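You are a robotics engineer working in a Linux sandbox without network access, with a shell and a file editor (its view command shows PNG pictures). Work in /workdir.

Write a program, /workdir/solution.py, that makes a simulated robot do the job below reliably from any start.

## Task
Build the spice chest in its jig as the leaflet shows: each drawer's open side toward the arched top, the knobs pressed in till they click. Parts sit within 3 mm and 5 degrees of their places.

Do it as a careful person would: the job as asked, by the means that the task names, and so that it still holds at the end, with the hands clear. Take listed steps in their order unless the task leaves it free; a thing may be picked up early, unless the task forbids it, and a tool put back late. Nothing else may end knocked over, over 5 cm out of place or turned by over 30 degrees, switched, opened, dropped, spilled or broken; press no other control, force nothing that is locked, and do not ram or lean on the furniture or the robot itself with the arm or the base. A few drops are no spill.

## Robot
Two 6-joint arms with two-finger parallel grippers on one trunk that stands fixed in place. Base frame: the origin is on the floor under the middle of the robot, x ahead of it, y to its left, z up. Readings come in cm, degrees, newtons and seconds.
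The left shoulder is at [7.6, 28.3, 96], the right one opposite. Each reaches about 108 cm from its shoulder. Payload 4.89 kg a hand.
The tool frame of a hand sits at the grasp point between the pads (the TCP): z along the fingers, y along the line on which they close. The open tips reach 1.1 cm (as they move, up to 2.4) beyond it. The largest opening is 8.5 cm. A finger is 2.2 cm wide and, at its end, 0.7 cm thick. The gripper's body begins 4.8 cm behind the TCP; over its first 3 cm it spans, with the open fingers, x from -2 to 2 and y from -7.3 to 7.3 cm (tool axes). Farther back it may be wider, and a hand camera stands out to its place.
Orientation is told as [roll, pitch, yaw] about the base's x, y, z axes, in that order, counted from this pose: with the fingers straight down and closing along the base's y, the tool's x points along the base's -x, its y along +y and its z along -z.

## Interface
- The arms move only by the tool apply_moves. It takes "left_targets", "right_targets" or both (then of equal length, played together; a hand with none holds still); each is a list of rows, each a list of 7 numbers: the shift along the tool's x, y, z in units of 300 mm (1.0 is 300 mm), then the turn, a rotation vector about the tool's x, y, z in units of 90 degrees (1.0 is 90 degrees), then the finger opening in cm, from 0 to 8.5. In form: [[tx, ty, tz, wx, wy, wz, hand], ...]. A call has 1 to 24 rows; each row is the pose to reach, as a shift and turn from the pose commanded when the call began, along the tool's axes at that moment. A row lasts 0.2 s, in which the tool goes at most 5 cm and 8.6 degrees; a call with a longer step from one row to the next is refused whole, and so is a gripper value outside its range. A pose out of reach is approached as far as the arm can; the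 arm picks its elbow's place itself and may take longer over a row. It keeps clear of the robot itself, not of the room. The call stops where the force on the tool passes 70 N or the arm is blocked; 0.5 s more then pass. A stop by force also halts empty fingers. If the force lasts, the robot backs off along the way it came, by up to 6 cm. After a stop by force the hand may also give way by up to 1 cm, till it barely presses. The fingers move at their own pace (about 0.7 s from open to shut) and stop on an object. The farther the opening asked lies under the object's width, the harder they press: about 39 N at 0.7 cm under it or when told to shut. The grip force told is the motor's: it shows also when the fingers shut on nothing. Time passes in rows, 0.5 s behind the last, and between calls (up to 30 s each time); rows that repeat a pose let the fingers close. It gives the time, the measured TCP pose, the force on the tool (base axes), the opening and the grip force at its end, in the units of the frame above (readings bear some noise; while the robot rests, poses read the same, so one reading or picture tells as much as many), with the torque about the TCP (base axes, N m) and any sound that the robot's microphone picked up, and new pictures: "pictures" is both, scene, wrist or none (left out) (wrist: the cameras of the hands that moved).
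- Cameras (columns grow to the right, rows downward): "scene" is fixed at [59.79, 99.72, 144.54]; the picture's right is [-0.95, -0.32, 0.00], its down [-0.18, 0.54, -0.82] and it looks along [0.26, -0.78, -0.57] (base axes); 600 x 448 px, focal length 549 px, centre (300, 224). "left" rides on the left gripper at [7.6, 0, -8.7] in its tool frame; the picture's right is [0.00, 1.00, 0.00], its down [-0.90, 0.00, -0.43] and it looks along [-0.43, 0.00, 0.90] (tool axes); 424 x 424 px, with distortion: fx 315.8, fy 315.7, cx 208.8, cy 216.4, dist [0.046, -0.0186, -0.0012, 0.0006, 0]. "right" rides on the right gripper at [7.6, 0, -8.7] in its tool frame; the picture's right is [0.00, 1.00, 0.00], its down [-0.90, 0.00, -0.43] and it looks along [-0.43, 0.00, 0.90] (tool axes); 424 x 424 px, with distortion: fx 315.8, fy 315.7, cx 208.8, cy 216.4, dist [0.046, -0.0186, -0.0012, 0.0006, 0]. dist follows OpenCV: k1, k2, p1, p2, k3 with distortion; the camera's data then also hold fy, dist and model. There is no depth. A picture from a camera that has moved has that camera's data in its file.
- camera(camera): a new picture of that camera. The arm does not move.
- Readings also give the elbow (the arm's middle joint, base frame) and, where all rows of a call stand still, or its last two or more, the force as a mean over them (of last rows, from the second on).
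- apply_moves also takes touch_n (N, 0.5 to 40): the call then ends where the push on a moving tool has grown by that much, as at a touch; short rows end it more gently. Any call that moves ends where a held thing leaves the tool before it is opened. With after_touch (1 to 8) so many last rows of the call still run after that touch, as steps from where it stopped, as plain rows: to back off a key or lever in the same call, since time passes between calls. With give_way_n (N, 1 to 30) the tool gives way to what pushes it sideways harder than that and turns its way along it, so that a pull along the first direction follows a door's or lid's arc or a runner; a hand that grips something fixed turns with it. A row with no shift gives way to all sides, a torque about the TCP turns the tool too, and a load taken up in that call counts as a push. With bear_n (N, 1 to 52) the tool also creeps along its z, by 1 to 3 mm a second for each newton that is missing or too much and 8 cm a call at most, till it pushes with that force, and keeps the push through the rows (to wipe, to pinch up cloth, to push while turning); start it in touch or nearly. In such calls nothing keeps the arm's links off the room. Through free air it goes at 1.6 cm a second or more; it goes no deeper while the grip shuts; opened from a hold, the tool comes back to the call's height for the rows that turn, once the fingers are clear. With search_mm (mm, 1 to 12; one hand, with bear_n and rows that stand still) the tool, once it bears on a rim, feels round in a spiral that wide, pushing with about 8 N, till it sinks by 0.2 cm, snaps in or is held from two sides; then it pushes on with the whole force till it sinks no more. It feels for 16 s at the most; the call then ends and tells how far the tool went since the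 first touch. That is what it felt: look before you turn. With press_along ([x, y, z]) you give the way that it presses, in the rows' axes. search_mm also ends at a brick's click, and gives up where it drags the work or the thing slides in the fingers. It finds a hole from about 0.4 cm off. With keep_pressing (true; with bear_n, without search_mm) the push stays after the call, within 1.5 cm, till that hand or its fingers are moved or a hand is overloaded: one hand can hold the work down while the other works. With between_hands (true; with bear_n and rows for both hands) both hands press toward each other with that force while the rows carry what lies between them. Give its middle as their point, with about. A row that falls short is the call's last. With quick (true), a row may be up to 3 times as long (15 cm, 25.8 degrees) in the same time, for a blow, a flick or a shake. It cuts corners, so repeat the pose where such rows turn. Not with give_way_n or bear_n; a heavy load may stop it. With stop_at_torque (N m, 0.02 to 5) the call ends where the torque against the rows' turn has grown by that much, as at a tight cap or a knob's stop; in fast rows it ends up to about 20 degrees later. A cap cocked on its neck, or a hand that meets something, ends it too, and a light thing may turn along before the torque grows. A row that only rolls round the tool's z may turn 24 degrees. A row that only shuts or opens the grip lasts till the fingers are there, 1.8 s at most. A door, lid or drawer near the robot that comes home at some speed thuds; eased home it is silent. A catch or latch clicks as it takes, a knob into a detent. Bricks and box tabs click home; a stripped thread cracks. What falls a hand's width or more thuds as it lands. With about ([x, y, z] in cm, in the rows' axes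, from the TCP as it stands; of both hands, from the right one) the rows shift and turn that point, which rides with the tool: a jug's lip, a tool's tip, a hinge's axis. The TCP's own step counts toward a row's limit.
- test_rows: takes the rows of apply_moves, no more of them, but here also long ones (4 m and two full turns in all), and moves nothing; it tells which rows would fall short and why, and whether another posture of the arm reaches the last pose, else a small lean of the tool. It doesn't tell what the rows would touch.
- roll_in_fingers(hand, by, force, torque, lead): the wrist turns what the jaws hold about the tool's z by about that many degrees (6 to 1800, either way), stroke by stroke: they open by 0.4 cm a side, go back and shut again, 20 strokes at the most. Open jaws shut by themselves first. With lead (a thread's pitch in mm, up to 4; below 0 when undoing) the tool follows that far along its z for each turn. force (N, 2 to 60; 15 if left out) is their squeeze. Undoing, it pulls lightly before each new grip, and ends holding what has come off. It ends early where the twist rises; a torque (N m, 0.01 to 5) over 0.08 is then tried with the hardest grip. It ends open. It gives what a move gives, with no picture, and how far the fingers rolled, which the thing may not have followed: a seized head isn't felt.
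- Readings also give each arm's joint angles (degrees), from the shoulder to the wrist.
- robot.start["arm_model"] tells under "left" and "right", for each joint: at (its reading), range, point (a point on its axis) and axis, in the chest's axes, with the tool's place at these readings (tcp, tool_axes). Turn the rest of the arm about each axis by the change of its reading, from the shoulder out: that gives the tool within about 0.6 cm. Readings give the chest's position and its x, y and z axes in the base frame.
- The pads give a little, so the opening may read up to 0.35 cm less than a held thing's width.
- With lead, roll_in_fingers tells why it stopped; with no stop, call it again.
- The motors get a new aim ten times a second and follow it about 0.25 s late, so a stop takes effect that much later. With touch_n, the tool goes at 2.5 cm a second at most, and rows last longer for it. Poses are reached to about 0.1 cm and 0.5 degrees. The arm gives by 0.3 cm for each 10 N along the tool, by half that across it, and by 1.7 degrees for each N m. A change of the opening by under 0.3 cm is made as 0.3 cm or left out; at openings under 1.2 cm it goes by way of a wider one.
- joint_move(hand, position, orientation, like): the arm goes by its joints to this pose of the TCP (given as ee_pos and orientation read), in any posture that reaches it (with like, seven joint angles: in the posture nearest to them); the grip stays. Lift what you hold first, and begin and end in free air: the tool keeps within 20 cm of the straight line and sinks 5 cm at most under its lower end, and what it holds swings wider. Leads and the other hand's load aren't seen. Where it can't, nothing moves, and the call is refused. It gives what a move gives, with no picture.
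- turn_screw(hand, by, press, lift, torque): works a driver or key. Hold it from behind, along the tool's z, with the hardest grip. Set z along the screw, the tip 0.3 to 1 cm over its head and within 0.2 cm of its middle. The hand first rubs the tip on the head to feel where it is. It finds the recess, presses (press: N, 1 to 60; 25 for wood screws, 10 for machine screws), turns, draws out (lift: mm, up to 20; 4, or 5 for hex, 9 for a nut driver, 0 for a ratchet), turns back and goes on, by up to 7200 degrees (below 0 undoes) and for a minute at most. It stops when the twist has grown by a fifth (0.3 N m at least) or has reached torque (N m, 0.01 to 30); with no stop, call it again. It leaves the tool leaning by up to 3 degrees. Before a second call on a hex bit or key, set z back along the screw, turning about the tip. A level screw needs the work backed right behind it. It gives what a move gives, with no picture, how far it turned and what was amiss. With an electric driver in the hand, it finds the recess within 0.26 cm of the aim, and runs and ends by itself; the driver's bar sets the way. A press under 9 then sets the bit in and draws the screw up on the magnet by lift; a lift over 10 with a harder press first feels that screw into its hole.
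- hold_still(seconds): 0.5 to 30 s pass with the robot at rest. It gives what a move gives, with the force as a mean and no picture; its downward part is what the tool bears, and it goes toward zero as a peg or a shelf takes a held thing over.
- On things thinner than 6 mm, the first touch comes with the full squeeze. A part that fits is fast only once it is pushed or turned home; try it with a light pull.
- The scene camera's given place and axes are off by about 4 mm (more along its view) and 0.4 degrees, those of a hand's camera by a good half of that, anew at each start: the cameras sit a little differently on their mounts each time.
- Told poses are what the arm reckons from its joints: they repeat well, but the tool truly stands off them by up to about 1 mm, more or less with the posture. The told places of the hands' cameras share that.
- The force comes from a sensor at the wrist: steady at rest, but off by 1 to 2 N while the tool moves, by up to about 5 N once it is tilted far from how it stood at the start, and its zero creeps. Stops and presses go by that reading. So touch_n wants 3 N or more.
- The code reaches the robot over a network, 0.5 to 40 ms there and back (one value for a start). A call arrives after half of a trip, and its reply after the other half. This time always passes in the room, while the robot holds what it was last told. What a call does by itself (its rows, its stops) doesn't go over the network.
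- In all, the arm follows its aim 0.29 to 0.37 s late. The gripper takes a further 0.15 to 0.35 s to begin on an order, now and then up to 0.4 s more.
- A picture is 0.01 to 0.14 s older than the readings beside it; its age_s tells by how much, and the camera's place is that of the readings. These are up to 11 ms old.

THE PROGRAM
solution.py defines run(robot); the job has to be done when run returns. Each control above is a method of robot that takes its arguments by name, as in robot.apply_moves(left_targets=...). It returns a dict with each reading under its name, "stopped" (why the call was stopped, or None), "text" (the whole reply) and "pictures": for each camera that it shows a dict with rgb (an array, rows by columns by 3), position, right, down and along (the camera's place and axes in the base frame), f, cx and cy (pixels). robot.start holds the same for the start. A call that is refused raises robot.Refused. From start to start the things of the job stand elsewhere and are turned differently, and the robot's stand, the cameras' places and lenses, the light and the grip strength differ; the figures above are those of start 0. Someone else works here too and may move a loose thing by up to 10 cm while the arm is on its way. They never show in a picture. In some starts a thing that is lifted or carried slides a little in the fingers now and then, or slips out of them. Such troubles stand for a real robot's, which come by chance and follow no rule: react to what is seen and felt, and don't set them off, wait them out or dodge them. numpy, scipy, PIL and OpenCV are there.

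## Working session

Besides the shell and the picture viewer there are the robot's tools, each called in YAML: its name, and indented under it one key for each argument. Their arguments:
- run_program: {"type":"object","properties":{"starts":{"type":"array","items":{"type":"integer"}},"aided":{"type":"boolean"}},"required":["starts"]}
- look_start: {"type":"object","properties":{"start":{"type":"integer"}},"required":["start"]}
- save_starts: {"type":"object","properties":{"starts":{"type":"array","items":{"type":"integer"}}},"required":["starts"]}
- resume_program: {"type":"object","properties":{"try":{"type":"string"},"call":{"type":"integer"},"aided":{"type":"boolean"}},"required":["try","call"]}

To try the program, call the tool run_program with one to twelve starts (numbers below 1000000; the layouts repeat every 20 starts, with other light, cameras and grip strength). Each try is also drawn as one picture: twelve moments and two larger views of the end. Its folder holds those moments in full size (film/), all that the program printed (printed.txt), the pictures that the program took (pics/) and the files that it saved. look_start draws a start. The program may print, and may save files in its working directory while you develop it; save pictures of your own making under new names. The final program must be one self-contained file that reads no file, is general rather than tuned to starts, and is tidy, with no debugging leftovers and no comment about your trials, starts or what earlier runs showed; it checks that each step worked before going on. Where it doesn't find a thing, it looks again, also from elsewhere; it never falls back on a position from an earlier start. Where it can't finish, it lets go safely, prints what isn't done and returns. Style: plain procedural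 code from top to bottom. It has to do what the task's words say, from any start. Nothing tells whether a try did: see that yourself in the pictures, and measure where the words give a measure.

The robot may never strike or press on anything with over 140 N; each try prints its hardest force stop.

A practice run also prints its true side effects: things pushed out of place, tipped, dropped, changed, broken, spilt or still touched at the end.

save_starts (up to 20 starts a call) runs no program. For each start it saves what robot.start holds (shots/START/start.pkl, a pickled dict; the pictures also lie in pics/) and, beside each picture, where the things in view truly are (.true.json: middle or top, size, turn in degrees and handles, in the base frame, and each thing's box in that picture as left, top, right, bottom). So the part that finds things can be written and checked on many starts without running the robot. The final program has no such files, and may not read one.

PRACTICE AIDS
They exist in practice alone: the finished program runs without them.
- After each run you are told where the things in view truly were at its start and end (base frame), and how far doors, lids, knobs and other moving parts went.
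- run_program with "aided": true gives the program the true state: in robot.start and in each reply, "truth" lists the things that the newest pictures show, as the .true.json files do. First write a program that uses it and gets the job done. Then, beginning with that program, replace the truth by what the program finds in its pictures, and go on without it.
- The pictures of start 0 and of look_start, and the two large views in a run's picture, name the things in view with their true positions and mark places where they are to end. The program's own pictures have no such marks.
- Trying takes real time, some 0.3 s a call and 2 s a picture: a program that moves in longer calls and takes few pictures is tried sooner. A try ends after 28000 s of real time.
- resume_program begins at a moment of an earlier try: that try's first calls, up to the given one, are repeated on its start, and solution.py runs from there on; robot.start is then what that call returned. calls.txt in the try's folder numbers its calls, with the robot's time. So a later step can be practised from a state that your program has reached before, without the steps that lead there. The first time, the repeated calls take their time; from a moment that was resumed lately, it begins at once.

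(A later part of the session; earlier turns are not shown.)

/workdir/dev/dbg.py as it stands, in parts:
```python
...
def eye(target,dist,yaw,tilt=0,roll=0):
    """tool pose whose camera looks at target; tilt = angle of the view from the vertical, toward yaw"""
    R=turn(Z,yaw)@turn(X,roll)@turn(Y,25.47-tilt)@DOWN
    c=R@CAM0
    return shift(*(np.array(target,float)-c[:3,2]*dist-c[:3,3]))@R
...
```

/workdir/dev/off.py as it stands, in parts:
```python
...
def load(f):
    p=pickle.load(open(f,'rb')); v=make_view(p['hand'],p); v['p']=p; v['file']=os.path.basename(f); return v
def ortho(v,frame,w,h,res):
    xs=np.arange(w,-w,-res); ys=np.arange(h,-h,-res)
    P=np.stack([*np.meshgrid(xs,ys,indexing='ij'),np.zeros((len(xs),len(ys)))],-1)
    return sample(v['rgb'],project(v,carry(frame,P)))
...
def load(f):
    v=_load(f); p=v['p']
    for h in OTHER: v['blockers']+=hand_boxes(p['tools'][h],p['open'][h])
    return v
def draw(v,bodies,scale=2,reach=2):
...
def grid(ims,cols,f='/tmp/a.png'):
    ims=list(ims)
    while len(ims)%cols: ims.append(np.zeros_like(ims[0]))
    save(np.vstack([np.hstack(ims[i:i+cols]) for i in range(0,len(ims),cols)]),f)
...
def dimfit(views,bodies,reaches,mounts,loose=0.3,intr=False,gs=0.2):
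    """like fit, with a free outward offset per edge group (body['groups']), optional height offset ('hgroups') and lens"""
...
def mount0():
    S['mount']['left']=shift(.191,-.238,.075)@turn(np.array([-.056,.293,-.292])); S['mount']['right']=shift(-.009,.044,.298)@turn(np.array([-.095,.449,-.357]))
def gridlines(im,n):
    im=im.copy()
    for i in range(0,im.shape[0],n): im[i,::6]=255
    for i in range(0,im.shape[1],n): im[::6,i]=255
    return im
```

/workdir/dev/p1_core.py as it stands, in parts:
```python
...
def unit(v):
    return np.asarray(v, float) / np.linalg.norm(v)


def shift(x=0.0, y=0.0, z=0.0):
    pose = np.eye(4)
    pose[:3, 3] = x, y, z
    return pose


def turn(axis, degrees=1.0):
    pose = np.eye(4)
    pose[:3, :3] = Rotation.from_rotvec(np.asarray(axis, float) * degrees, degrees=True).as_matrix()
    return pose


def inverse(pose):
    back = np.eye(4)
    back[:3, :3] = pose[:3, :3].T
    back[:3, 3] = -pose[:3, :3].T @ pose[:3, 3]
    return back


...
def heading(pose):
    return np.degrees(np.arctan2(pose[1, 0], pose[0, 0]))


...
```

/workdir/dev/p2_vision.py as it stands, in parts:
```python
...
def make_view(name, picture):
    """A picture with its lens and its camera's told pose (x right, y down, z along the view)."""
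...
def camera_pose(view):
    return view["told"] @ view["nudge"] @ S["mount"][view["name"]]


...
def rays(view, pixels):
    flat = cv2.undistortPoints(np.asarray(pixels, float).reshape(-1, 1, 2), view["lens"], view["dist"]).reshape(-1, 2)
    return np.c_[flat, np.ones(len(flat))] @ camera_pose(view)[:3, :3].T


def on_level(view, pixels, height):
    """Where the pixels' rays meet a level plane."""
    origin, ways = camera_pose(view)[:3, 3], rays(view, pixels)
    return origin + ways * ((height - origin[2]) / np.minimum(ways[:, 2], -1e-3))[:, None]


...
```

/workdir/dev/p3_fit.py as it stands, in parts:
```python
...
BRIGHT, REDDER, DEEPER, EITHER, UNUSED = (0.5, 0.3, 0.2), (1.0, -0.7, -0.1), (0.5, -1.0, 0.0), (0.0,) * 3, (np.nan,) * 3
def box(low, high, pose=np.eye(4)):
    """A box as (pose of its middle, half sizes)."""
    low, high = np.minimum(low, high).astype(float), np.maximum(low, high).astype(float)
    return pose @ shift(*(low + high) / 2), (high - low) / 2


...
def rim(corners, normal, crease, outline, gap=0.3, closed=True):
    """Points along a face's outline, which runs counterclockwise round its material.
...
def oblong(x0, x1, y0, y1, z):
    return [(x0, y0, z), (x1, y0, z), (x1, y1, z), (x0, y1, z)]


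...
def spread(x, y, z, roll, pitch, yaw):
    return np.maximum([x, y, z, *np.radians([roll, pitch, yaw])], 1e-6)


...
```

run_program:
  starts: [0]

```text
start 0: the program ran to its end; ended at 78 s after 51 calls; force stops 0; side effects: none; picture: runs/005_start0/film.png
truly, at the start (base frame, cm): divider middle [76.2, 45.2, 78.4], turned -69.0 degrees; side board middle [79.8, 46.6, 78.7], turned -69.0 degrees; divider middle [83.5, 48.0, 78.4], turned 111.0 degrees; side board middle [87.1, 49.4, 78.7], turned 111.0 degrees; end board middle [90.7, 50.8, 78.4], turned -69.0 degrees; notched shelf board middle [94.4, 52.2, 78.4], turned -69.0 degrees; end board middle [98.0, 53.6, 78.4], turned 111.0 degrees; spice drawer middle [69.7, 2.1, 77.6], turned -48.0 degrees; spice drawer middle [81.7, -9.2, 77.6], turned 122.0 degrees; spice drawer middle [94.8, -32.5, 77.6], turned 13.0 degrees; spice drawer middle [91.3, -8.4, 77.6], turned -106.0 degrees; spice drawer middle [92.3, -18.0, 77.6], turned -168.0 degrees; spice drawer middle [81.7, -24.4, 77.6], turned 4.0 degrees; turned knob middle [98.1, -7.4, 75.0], turned 179.0 degrees; turned knob middle [63.6, 18.9, 75.0], turned 148.0 degrees; turned knob middle [104.2, -7.6, 75.0], turned 173.0 degrees
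truly, at the end (base frame, cm): divider middle [76.2, 45.2, 78.4], turned -69.0 degrees; side board middle [79.8, 46.6, 78.7], turned -69.0 degrees; divider middle [83.5, 48.0, 78.4], turned 111.0 degrees; side board middle [87.1, 49.4, 78.7], turned 111.0 degrees; end board middle [90.7, 50.8, 78.4], turned -69.0 degrees; notched shelf board middle [94.4, 52.2, 78.4], turned -69.0 degrees; end board middle [98.0, 53.6, 78.4], turned 111.0 degrees; spice drawer middle [69.7, 2.1, 77.6], turned -48.0 degrees; spice drawer middle [81.7, -9.2, 77.6], turned 122.0 degrees; spice drawer middle [94.8, -32.5, 77.6], turned 13.0 degrees; spice drawer middle [91.3, -8.4, 77.6], turned -106.0 degrees; spice drawer middle [92.3, -18.0, 77.6], turned -168.0 degrees; spice drawer middle [81.7, -24.4, 77.6], turned 4.0 degrees; turned knob middle [98.1, -7.4, 75.0], turned 179.0 degrees; turned knob middle [63.6, 18.9, 75.0], turned 148.0 degrees; turned knob middle [104.2, -7.6, 75.0], turned 173.0 degrees
8.5 8.53 0.1 27.7
7 7.04 0.0 29.4
5 5.04 0.1 31.1
3 3.04 0.1 32.8
2 2.04 0.1 34.5
1 1.04 0.1 36.4
0 0.0 28.8 38.1
unreachable [ 96.05 -10.7  113.24]
```

```bash
cd /workdir/dev && python3 - <<'E'
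exec(open('/workdir/dev/off.py').read()); mount0()
d='/workdir/runs/005_start0/'
ims=[]
for n in ['g_w8.5','g_w5','g_w2','g_w0']:
    v=load(d+n+'.pkl'); T=v['p']['tools']['left']
    F=T@shift(-1.1,0,-3)@np.array([[0,0,1,0],[0,1,0,0],[-1,0,0,0],[0,0,0,1.]])
    ims.append(gridlines(ortho(v,F,7,8,1/30),30))
v=load(d+'g_cam.pkl'); T=v['p']['tools']['left']
F=T@shift(0,0,-8)@np.array([[0,1,0,0],[0,0,-1,0],[-1,0,0,0],[0,0,0,1.]])
ims.append(cv2.resize(gridlines(ortho(v,F,14,16,1/15),15),ims[0].shape[1::-1]))
v=load(d+'o_w2.pkl'); ims.append(cv2.resize(v['rgb'],ims[0].shape[1::-1]))
grid([255*(np.clip(i,0,255)/255)**.7 for i in ims],3)
E
```

```text
(no output)
```

View /tmp/a.png

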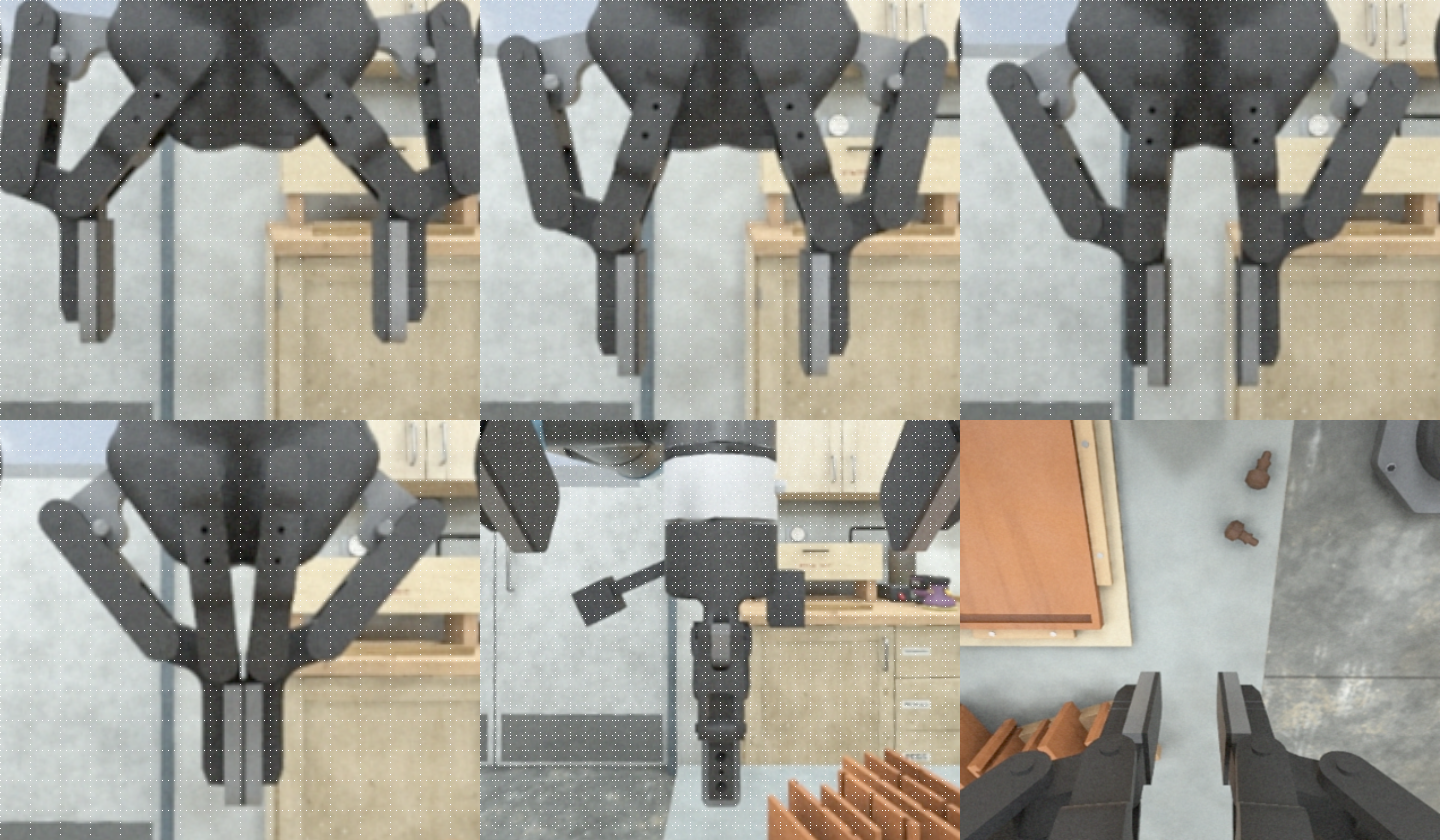

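```bash
cd /workdir/dev && python3 - <<'E'
exec(open('/workdir/dev/off.py').read()); mount0()
d='/workdir/runs/005_start0/'
ims=[]
for n in ['k0','k1']:
    v=load(d+n+'.pkl')
    ims.append(gridlines(ortho(v,shift(63.6,18.9,75)@turn(Z,58),2.2,2.2,0.01),50))
v=load(d+'k3.pkl'); c=camera_pose(v); F=shift(63.6,18.9,75); F[:3,:3]=c[:3,:3]@np.array([[0,1,0],[1,0,0],[0,0,-1]]); ims.append(gridlines(ortho(v,F,2.2,2.2,0.01),50))
v=load(d+'k2.pkl'); c=camera_pose(v); F=shift(63.6,18.9,75); F[:3,:3]=c[:3,:3]@np.array([[0,1,0],[1,0,0],[0,0,-1]]); ims.append(gridlines(ortho(v,F,2.2,2.2,0.01),50))
ims=[255*(np.clip(i,0,255)/255)**.7 for i in ims]
for n in ['lf0','lf2']: ims.append(cv2.resize(load(d+n+'.pkl')['rgb'][::-1,::-1],(440,440)))
for n in ['dr01','dr03']: ims.append(cv2.resize(load('/workdir/runs/004_start0/'+n+'.pkl')['rgb'][::-1,::-1],(440,440)))
grid(ims,4)
E
```

```text
Traceback (most recent call last):
  File "<stdin>", line 10, in <module>
  File "<string>", line 15, in load
  File "<string>", line 6, in load
FileNotFoundError: [Errno 2] No such file or directory: '/workdir/runs/005_start0/lf2.pkl'
```

View /tmp/a.png

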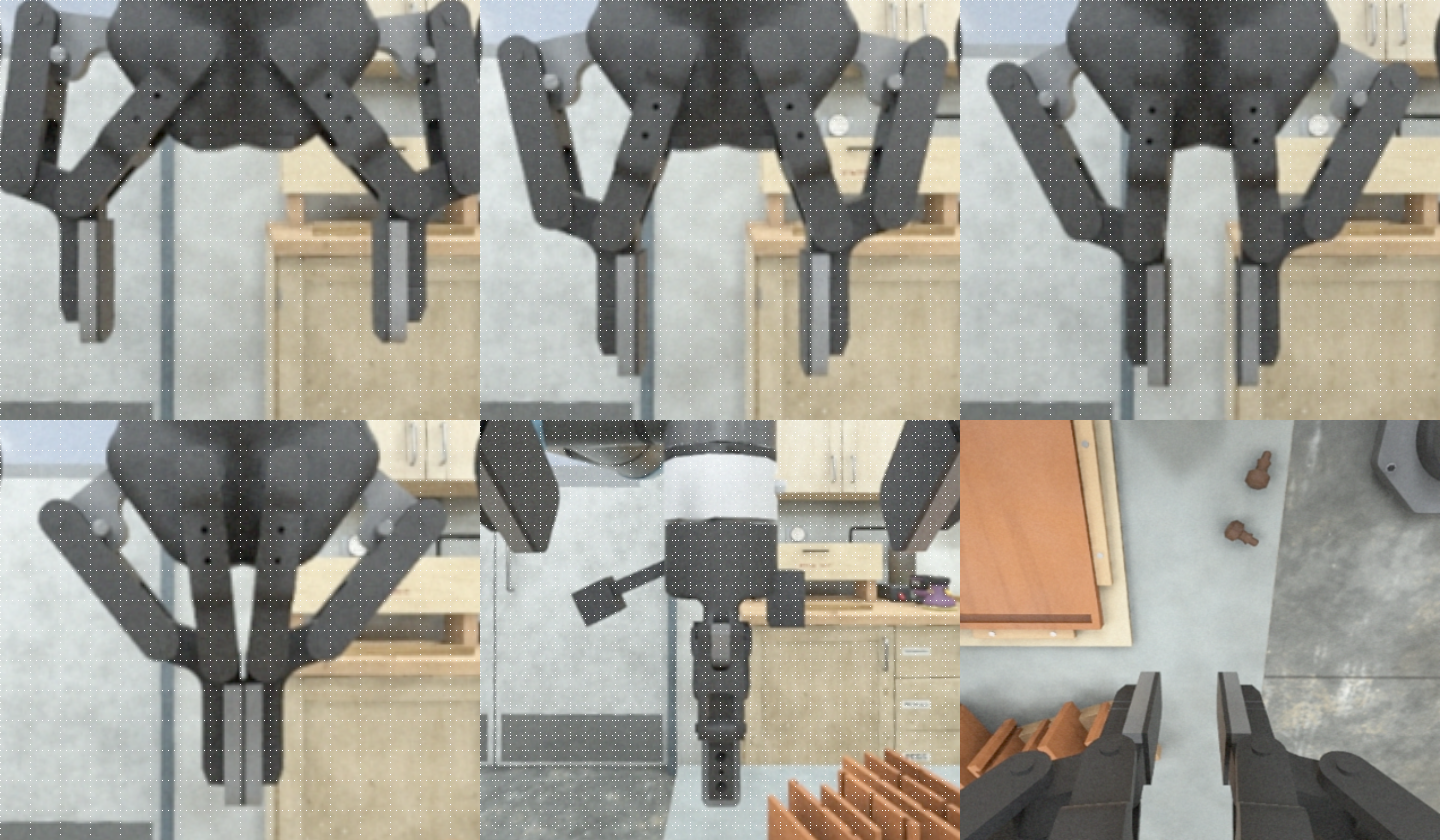

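```bash
cd /workdir/dev && python3 - <<'E'
exec(open('/workdir/dev/off.py').read()); mount0()
d='/workdir/runs/005_start0/'
ims=[]
for n in ['k0','k1']:
    v=load(d+n+'.pkl')
    ims.append(gridlines(ortho(v,shift(63.6,18.9,75)@turn(Z,58),2.2,2.2,0.01),50))
for n in ['k3','k2']:
    v=load(d+n+'.pkl'); c=camera_pose(v); F=shift(63.6,18.9,75); F[:3,:3]=c[:3,:3]@np.array([[0,1,0],[1,0,0],[0,0,-1]]); ims.append(gridlines(ortho(v,F,2.2,2.2,0.01),50))
ims=[255*(np.clip(i,0,255)/255)**.7 for i in ims]
for n in ['lf0','lf1']: ims.append(cv2.resize(load(d+n+'.pkl')['rgb'][::-1,::-1],(440,440)))
for n in ['dr01','dr03']: ims.append(cv2.resize(load('/workdir/runs/004_start0/'+n+'.pkl')['rgb'][::-1,::-1],(440,440)))
grid([cv2.resize(i,(440,440)) for i in ims],4,'/tmp/b.png')
E
```

```text
(no output)
```

View /tmp/b.png

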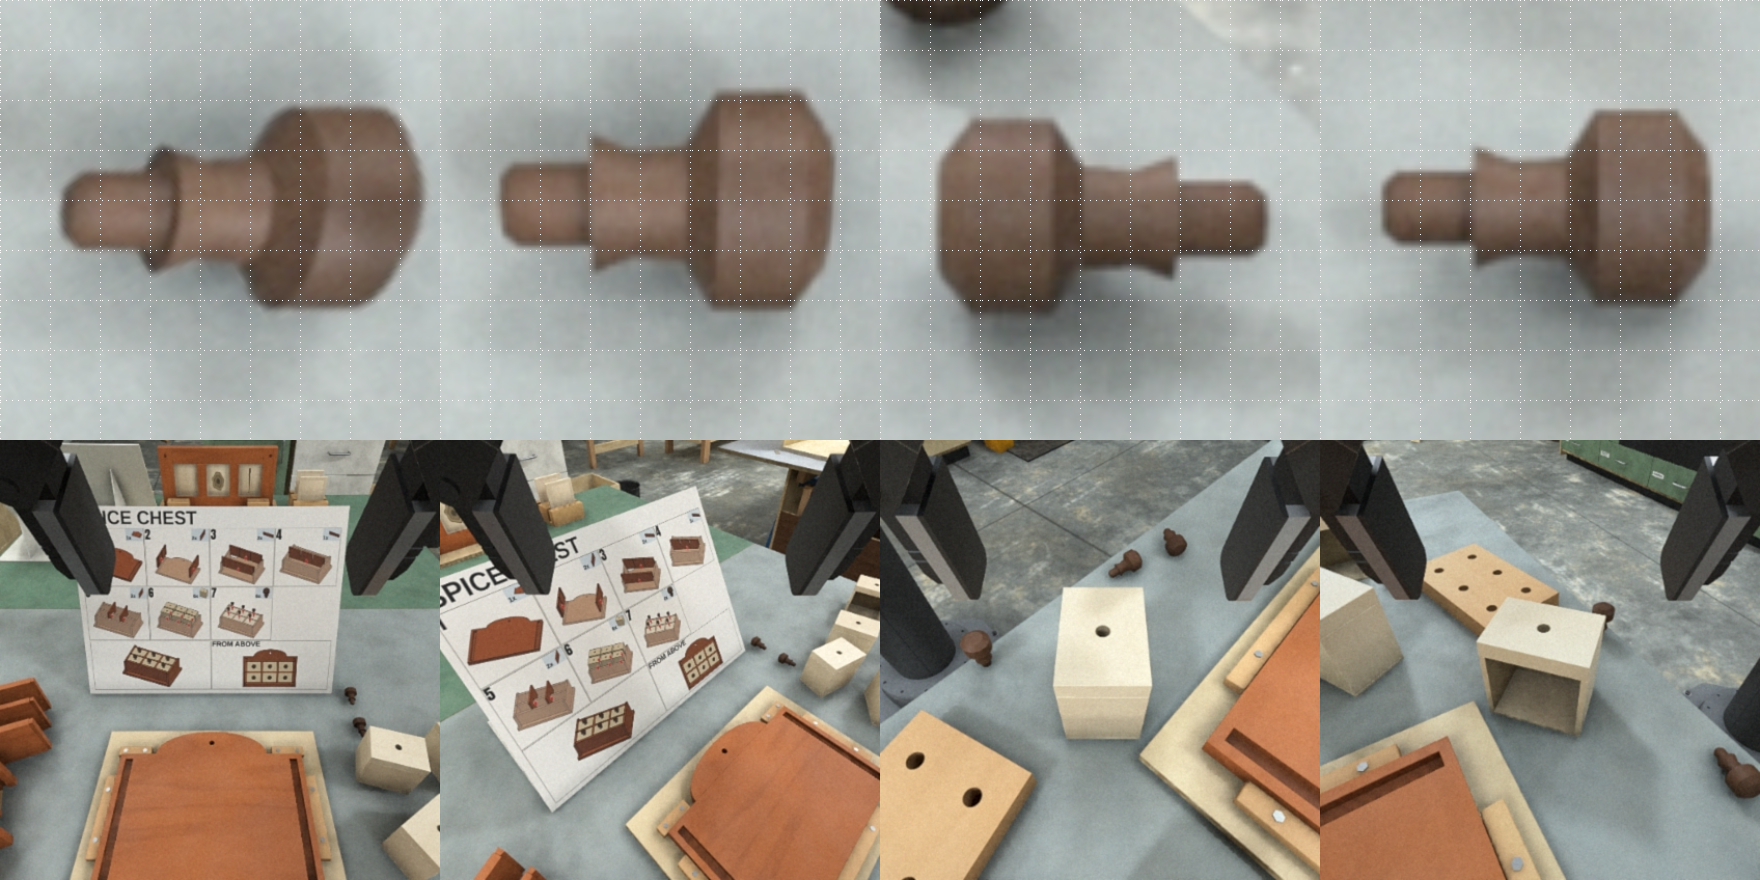

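```bash
cd /workdir/dev && cat >> off.py <<'E'
def tri(obs):
    A=np.zeros((3,3)); b=np.zeros(3)
    for v,px in obs:
        d=unit(rays(v,[px])[0]); P=np.eye(3)-np.outer(d,d); A+=P; b+=P@camera_pose(v)[:3,3]
    return np.linalg.solve(A,b)
def startview(s,c):
    st=pickle.load(open(f'/workdir/shots/{s}/start.pkl','rb')); return make_view(c,st['pictures'][c])
E
python3 - <<'E'
exec(open('/workdir/dev/off.py').read()); mount0()
d='/workdir/runs/005_start0/'
a,b=load(d+'lf0.pkl'),load(d+'lf1.pkl'); sc=startview(0,'scene')
f=lambda x,y:(423-x*424/440,423-y*424/440)
print('BL',tri([(a,f(90,253)),(b,f(115,369)),(sc,(521/3,917/3))]))
print('BR',tri([(a,f(332,253)),(b,f(312,212)),(sc,(783/3,577/3))]))
print('TR',tri([(a,f(349,66)),(b,f(256,47)),(sc,(582/3,246/3))]))
print('foot',on_level(sc,[(258/3,854/3),(500/3,915/3)],74.2))
print('table',on_level(sc,[(1395/3,460/3),(708/3,353/3),(1230/3,1340/3)],74))
r='/workdir/runs/002_start0/'
def old(n,h):
    p=pickle.load(open(r+n+'.pkl','rb')); return make_view(h,p)
g=lambda x,y:(423-(x%848)/2,423-(y%848)/2)
j=old('jig0','left'); print('jigbase',on_level(j,[g(78,637),g(682,638),g(646,243)],74.9)-[85.04,16.01,0])
k=old('knob0','left'); r3=old('rack3','left'); r1=old('rack1','left'); r0=old('rack0','left')
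print('base corner',tri([(j,g(646,243)),(old('leaf0','left'),g(643,646))]))
print('rack corner',tri([(r1,g(282,1508)),(r0,g(1180,653))]),tri([(r1,g(588,1510)),(r0,g(1365,653))]))
h=old('hold','right'); d1=old('dr1','right')
z=tri([(h,g(1116,1219)),(d1,g(594,1406))]); print('holder',z,on_level(h,[g(1116,1219),g(1484,1140),g(1583,1347),g(1150,1454),g(1194,1253),g(1319,1226),g(1217,1369)],z[2]))
print(tri([(h,g(1349,882)),(h,g(1349,882))]) if 0 else '')
# jig in all layouts, from the scene camera
for s in range(20):
    v=startview(s,'scene'); res=.25
    im=ortho(v,shift(85,5,76.4),25,40,res); m=((im[...,0]>1.35*im[...,1])&(im[...,0]>90)).astype(np.float32)
    best=(-1e9,)
    for yaw in range(-30,31):
        xs=np.arange(16,-16,-res); P=np.stack(np.meshgrid(xs,xs,indexing='ij'),-1)@turn(Z,yaw)[:2,:2]
        ins=(abs(P[...,0])<7.9)&(abs(P[...,1])<12.95); ring=(abs(P[...,0])<10)&(abs(P[...,1])<15)&~ins&~((P[...,0]>0)&(abs(P[...,1])<8))
        t=cv2.matchTemplate(m,(ins*1.-2*ring).astype(np.float32),cv2.TM_CCORR); _,mx,_,loc=cv2.minMaxLoc(t)
        best=max(best,(mx/ins.sum(),85+25-16-loc[1]*res,5+40-16-loc[0]*res,yaw))
    print(s,np.array(best),end=' | ')
E
```

```text
BL [105.243  37.201  74.613]
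BR [104.527  -4.552  74.906]
TR [119.897  -4.386 100.534]
foot [[124.417  37.244  74.2  ]
 [106.837  37.246  74.2  ]]
table [[ 59.993 -41.838  74.   ]
 [128.989 -43.273  74.   ]
 [ 59.63   51.541  74.   ]]
jigbase [[-10.523  15.676  74.9  ]
 [-10.535 -15.812  74.9  ]
 [ 12.453 -15.901  74.9  ]]
base corner [97.506  0.139 74.866]
rack corner [72.182 48.988 76.291] [75.753 39.698 76.362]
holder [70.907 -5.084 76.111] [[ 70.947  -5.102  76.111]
 [ 74.383 -18.576  76.111]
 [ 66.29  -20.588  76.111]
 [ 62.892  -7.086  76.111]
 [ 69.602  -7.955  76.111]
 [ 70.68  -12.304  76.111]
 [ 65.487  -8.953  76.111]]

0 [ 0.932 84.75  17.     0.   ] | 1 [ 0.956 85.     5.75   1.   ] | 2 [ 0.933 84.     0.5    1.   ] | 3 [ 0.902 84.25  -0.25  -1.   ] | 4 [ 0.874 85.5    5.5    1.   ] | 5 [  0.604  87.25    2.    -23.   ] | 6 [ 0.95 84.25  6.25  0.  ] | 7 [ 0.959 85.25   6.     0.   ] | 8 [ 0.921 85.25  11.25  -1.   ] | 9 [  0.182  85.5    29.    -16.   ] | 10 [ 0.898 84.75  16.75   0.   ] | 11 [ 0.913 85.5   -3.5    0.   ] | 12 [ 0.934 85.25  11.5    0.   ] | 13 [ 0.927 84.5    7.25   1.   ] | 14 [  0.473  88.25   -8.25  -18.   ] | 15 [ 0.913 85.5    6.75   1.   ] | 16 [ 0.857 85.5    1.25   1.   ] | 17 [ 0.925 84.5   -4.25   1.   ] | 18 [ 0.935 84.    11.75   1.   ] | 19 [ 0.93 84.25  6.25  0.  ] | 
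```

```bash
cd /workdir/dev && cat > p4_parts.py <<'E'
# ---------------------------------------------------------------- the kit's shapes

# A board's origin is the middle of its top edge: x along it, z up, its slots toward +y.
# For each kind: half length, half thickness, height.
BOARDS = {"side": (7.1, 0.5, 7.9), "end": (11.12, 0.5, 7.2), "shelf": (11.12, 0.4, 7.2), "divider": (5.55, 0.4, 7.2)}
RACK_ORDER = ("divider", "side", "divider", "side", "end", "shelf", "end")
RACK_PITCH, RACK_FLOOR, RACK_HEIGHT = 3.9, 0.8, 2.3
SIDE_Y, END_X, DIVIDER_Y, CHEST_HEIGHT, BACK_TOP = 11.65, 5.8, 3.83, 7.2, 2.4
TENON, NOTCH = 0.48, 0.44
# A drawer's origin is the middle of its front, which faces up; its open side is toward +y.
DRAWER = np.array([3.4, 2.4, 7.2])
# A knob's origin is the middle of its head, with the peg toward -z. Its outline as (z, radius):
KNOB = np.array([(-2.5, 0.25), (-2.38, 0.37), (-1.6, 0.37), (-1.599, 0.62), (-1.2, 0.5), (-0.7, 0.5),
                 (-0.4, 1.0), (0.4, 1.0), (0.7, 0.58)])
FREE = spread(1.0, 1.0, 1.0, 10.0, 10.0, 10.0)
STANDING = spread(0.5, 0.5, 0.05, 0.2, 0.2, 4.0)
SEATED = spread(0.06, 0.06, 0.02, 0.3, 0.1, 0.4)


def circle(x, y, z, radius, corners=14):
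    """A hole's outline."""
    angles = -np.arange(corners) * 2 * np.pi / corners
    return np.c_[x + radius * np.cos(angles), y + radius * np.sin(angles), np.full(corners, z)]


def back_board(pose):
    """The arched back; its origin is the middle of its upper face, with x toward the arch."""
    outline = rim(oblong(-7.9, 7.9, -12.95, 12.95, 0), Z, UNUSED, DEEPER)
    edges = [outline[(outline[:, 0] < 7.89) | (np.abs(outline[:, 1]) > 8.6)]]
    for y in (SIDE_Y, -SIDE_Y):
        edges.append(rim(oblong(-7.14, 7.14, y - 0.54, y + 0.54, 0)[::-1], Z, BRIGHT, BRIGHT, 0.25))
    return {"kind": "back", "pose": pose, "edges": np.vstack(edges), "spread": STANDING,
            "boxes": [box((-7.9, -12.95, -1.5), (7.9, 12.95, -0.15))]}


def board(kind, pose, against=REDDER):
    length, half, height = BOARDS[kind]
    slots = {"side": [(END_X, 0.39, 0.475, 0.5), (0, 0.29, 0.375, 0.5), (-END_X, 0.39, 0.475, 0.5)],
             "end": [(DIVIDER_Y, NOTCH, NOTCH, 0.3), (-DIVIDER_Y, NOTCH, NOTCH, 0.3)]}.get(kind, [])
    spans = [(-length, length)]
    notches = {"shelf": [(DIVIDER_Y, 0.0), (-DIVIDER_Y, 0.0)], "divider": [(0.0, -height)]}.get(kind, [])
    if kind == "shelf":
        spans = [(-length, -DIVIDER_Y - NOTCH), (NOTCH - DIVIDER_Y, DIVIDER_Y - NOTCH), (DIVIDER_Y + NOTCH, length)]
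    edges = []
    for x0, x1 in spans:
        top = oblong(x0, x1, -half, half, 0)
        for x, mouth, root, depth in slots:
            top[-1:-1] = [(x + mouth, half, 0), (x + root, half - depth, 0), (x - root, half - depth, 0), (x - mouth, half, 0)]
        edges.append(rim(top, Z, BRIGHT, against, 0.25))
    edges = np.vstack(edges)
    reach = length + (TENON if length > 10 else 0)
    if reach > length:
        edges = edges[np.abs(edges[:, 0]) < length - 0.01]
        for end in (1, -1):
            tail = [(end * length, end * (0.15 - half), 0), (end * reach, end * (0.07 - half), 0),
                    (end * reach, end * (half - 0.07), 0), (end * length, end * (half - 0.15), 0)]
            edges = np.vstack([edges, rim(tail, Z, BRIGHT, against, 0.2, closed=False)])
    faces = []
    for side in (1, -1):
        y, out = side * half, side * (half - 0.07 if reach > length else half)
        lines = [[(side * length, y, -height), (-side * length, y, -height)],
                 [(side * reach, out, 0), (side * reach, out, -height)], [(-side * reach, out, -height), (-side * reach, out, 0)]]
        gaps = [(x, NOTCH, z, -height / 2) for x, z in notches] + [(x, mouth, 0, -height) for x, mouth, _, _ in slots if side > 0]
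        for x, width, z0, z1 in gaps:
            high, low = max(z0, z1), min(z0, z1)
            lines += [[(x + side * width, y, low), (x + side * width, y, high)], [(x - side * width, y, high), (x - side * width, y, low)]]
        faces += [rim(ends, side * Y, EITHER, EITHER, 0.35, closed=False) for ends in lines]
    solid = half - (slots[0][3] if slots else 0)
    cuts = sorted([-length, length] + [x + side * mouth for x, mouth, _, _ in slots for side in (1, -1)])
    boxes = [box((x0, -half, -height), (x1, half, 0)) for x0, x1 in (zip(cuts[::2], cuts[1::2]) if slots else spans)]
    boxes += [box((-length, -half, -height), (length, solid, 0 if slots else -height / 2))]
    return {"kind": kind, "pose": pose, "edges": np.vstack([edges] + faces), "boxes": boxes, "spread": STANDING,
            "hull": box((-reach, -half, -height), (reach, half, 0))}


def drawer(pose):
    x, y, height = DRAWER
    edges = [rim(oblong(-x, x, -y, y, 0), Z, BRIGHT, BRIGHT, 0.25), rim(circle(0, 0, 0, 0.4), Z, BRIGHT, BRIGHT)]
    for normal, wide in ((X, y), (-X, y), (Y, x), (-Y, x)):
        middle, along = normal * DRAWER, np.cross(Z, normal) * wide
        corners = [middle - along, middle - along - height * Z, middle + along - height * Z, middle + along]
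        edges.append(rim(corners, normal, EITHER, EITHER, 0.4, closed=False))
    hull = box((-x, -y, -height), (x, y, 0))
    return {"kind": "drawer", "pose": pose, "edges": np.vstack(edges), "boxes": [hull], "hull": hull, "spread": STANDING}


E
cat >> off.py <<'E'
exec(open('/workdir/dev/p4_parts.py').read())
E
cat > m2.py <<'E'
exec(open('/workdir/dev/off.py').read()); mount0()
vs=[load(f) for f in sorted(glob.glob('/workdir/runs/004_start0/rl*.pkl'))]
jv=[load(f) for f in sorted(glob.glob('/workdir/runs/004_start0/j*.pkl'))]
rack=shift(87.1,49.4,74.8)@turn(Z,21)
bs=[]
for i,k in enumerate(RACK_ORDER):
    b=board(k,rack@shift((i-3)*3.9,0,BOARDS[k][2])@turn(Z,[-90,-90,90,90,-90,-90,90][i])); b['spread']=spread(.5,.5,.2,1,.3,2); bs.append(b)
    g=[]
    for e in b['edges']:
        x,y,z=e[:3]; al=e[3:6]; L,t,H=BOARDS[k]
        if e[8]>.5:
            if abs(al[0])>.999: n='t' if abs(abs(y)-t)<.01 else 'depth'
            elif abs(x)>L-.01: n='len' if abs(al[1])>.9 else 'tail'
            elif k=='side': n='s0' if abs(x)<1 else 'sin' if abs(x)<END_X else 'sout'
            else: n='nin' if abs(x)<DIVIDER_Y else 'nout'
        else: n='H' if abs(al[0])>.9 else 'flen' if abs(x)>L-.01 else None
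        g.append(n and k+'_'+n)
    b['groups']=g
rk=dict(pose=rack,edges=np.zeros((0,15)),groups=[],boxes=[box((-14,-5,-.8),(14,5,1.5))],spread=spread(0,0,0,0,0,0))
B=back_board(shift(85.04,16.01,76.4)); B['groups']=[None]*len(B['edges']); B['spread']=spread(1,1,1,1,1,3)
dimfit(vs+jv,bs+[rk,B],[5,4,3,3,2,2,1.5],['left','right'])
for b in bs+[B]:
    r=inverse(rack)@b['pose']; print(b['kind'],b['pose'][:3,3],r[:3,3],heading(b['pose']),np.degrees(b['pose'][:2,2]))
grid([draw(v,bs+[rk],2) for v in (vs[2],vs[6])],2)
E
python3 m2.py
```

```text
mad px 0.1466051906661707 inl 0.9750413393964448 intr [ 0. -0. -0. -0. -0.  0.  0. -0.] [0. 0. 0. 0. 0. 0. 0. 0.]
divider_H:-0.078(0.073)  divider_flen:-0.019(0.006)  divider_len:-0.003(0.005)  divider_t:-0.007(0.001)  end_H:-0.087(0.019)  end_depth:+0.001(0.006)  end_flen:+0.002(0.006)  end_len:+0.004(0.009)  end_nin:+0.021(0.009)  end_nout:-0.016(0.008)  end_t:-0.006(0.001)  end_tail:-0.011(0.006)  shelf_H:-0.087(0.032)  shelf_flen:-0.001(0.007)  shelf_len:+0.008(0.011)  shelf_nin:+0.026(0.009)  shelf_nout:-0.009(0.009)  shelf_t:-0.003(0.002)  shelf_tail:-0.008(0.008)  side_H:-0.132(0.027)  side_depth:-0.030(0.004)  side_flen:-0.024(0.005)  side_len:-0.038(0.006)  side_s0:+0.011(0.005)  side_sin:+0.007(0.006)  side_sout:+0.003(0.006)  side_t:-0.021(0.001)
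left [ 0.209 -0.256  0.131] [-0.014  0.289 -0.297] sd [0.011 0.022 0.042] [0.019 0.02  0.026]
right [-0.002  0.024  0.361] [-0.067  0.453 -0.354] sd [0.025 0.038 0.041] [0.035 0.038 0.032]
nudge rms [0.015 0.017 0.015 0.02  0.016 0.01 ]
divider [76.202 45.26  82.069] [-11.658   0.041   7.269] -68.8664674338929 [0.169 0.089]
side [79.834 46.661 82.748] [-7.765  0.047  7.948] -68.86353269918023 [ 0.006 -0.015]
divider [83.472 48.076 82.073] [-3.861  0.064  7.273] 111.13705979344199 [-0.129 -0.047]
side [87.114 49.481 82.73 ] [0.042 0.07  7.93 ] 111.1661732167438 [-0.133 -0.06 ]
end [90.749 50.891 82.061] [3.941 0.085 7.261] -68.86573772497808 [-0.105 -0.026]
shelf [94.385 52.295 82.056] [7.838 0.092 7.256] -68.85714148223634 [-0.17  -0.068]
end [98.02  53.697 82.05 ] [11.734  0.098  7.25 ] 111.12733248297461 [-0.192 -0.064]
back [85.03 16.03 76.36] [-13.891 -30.412   1.56 ] 0.0050034525418666456 [0.037 0.021]
```

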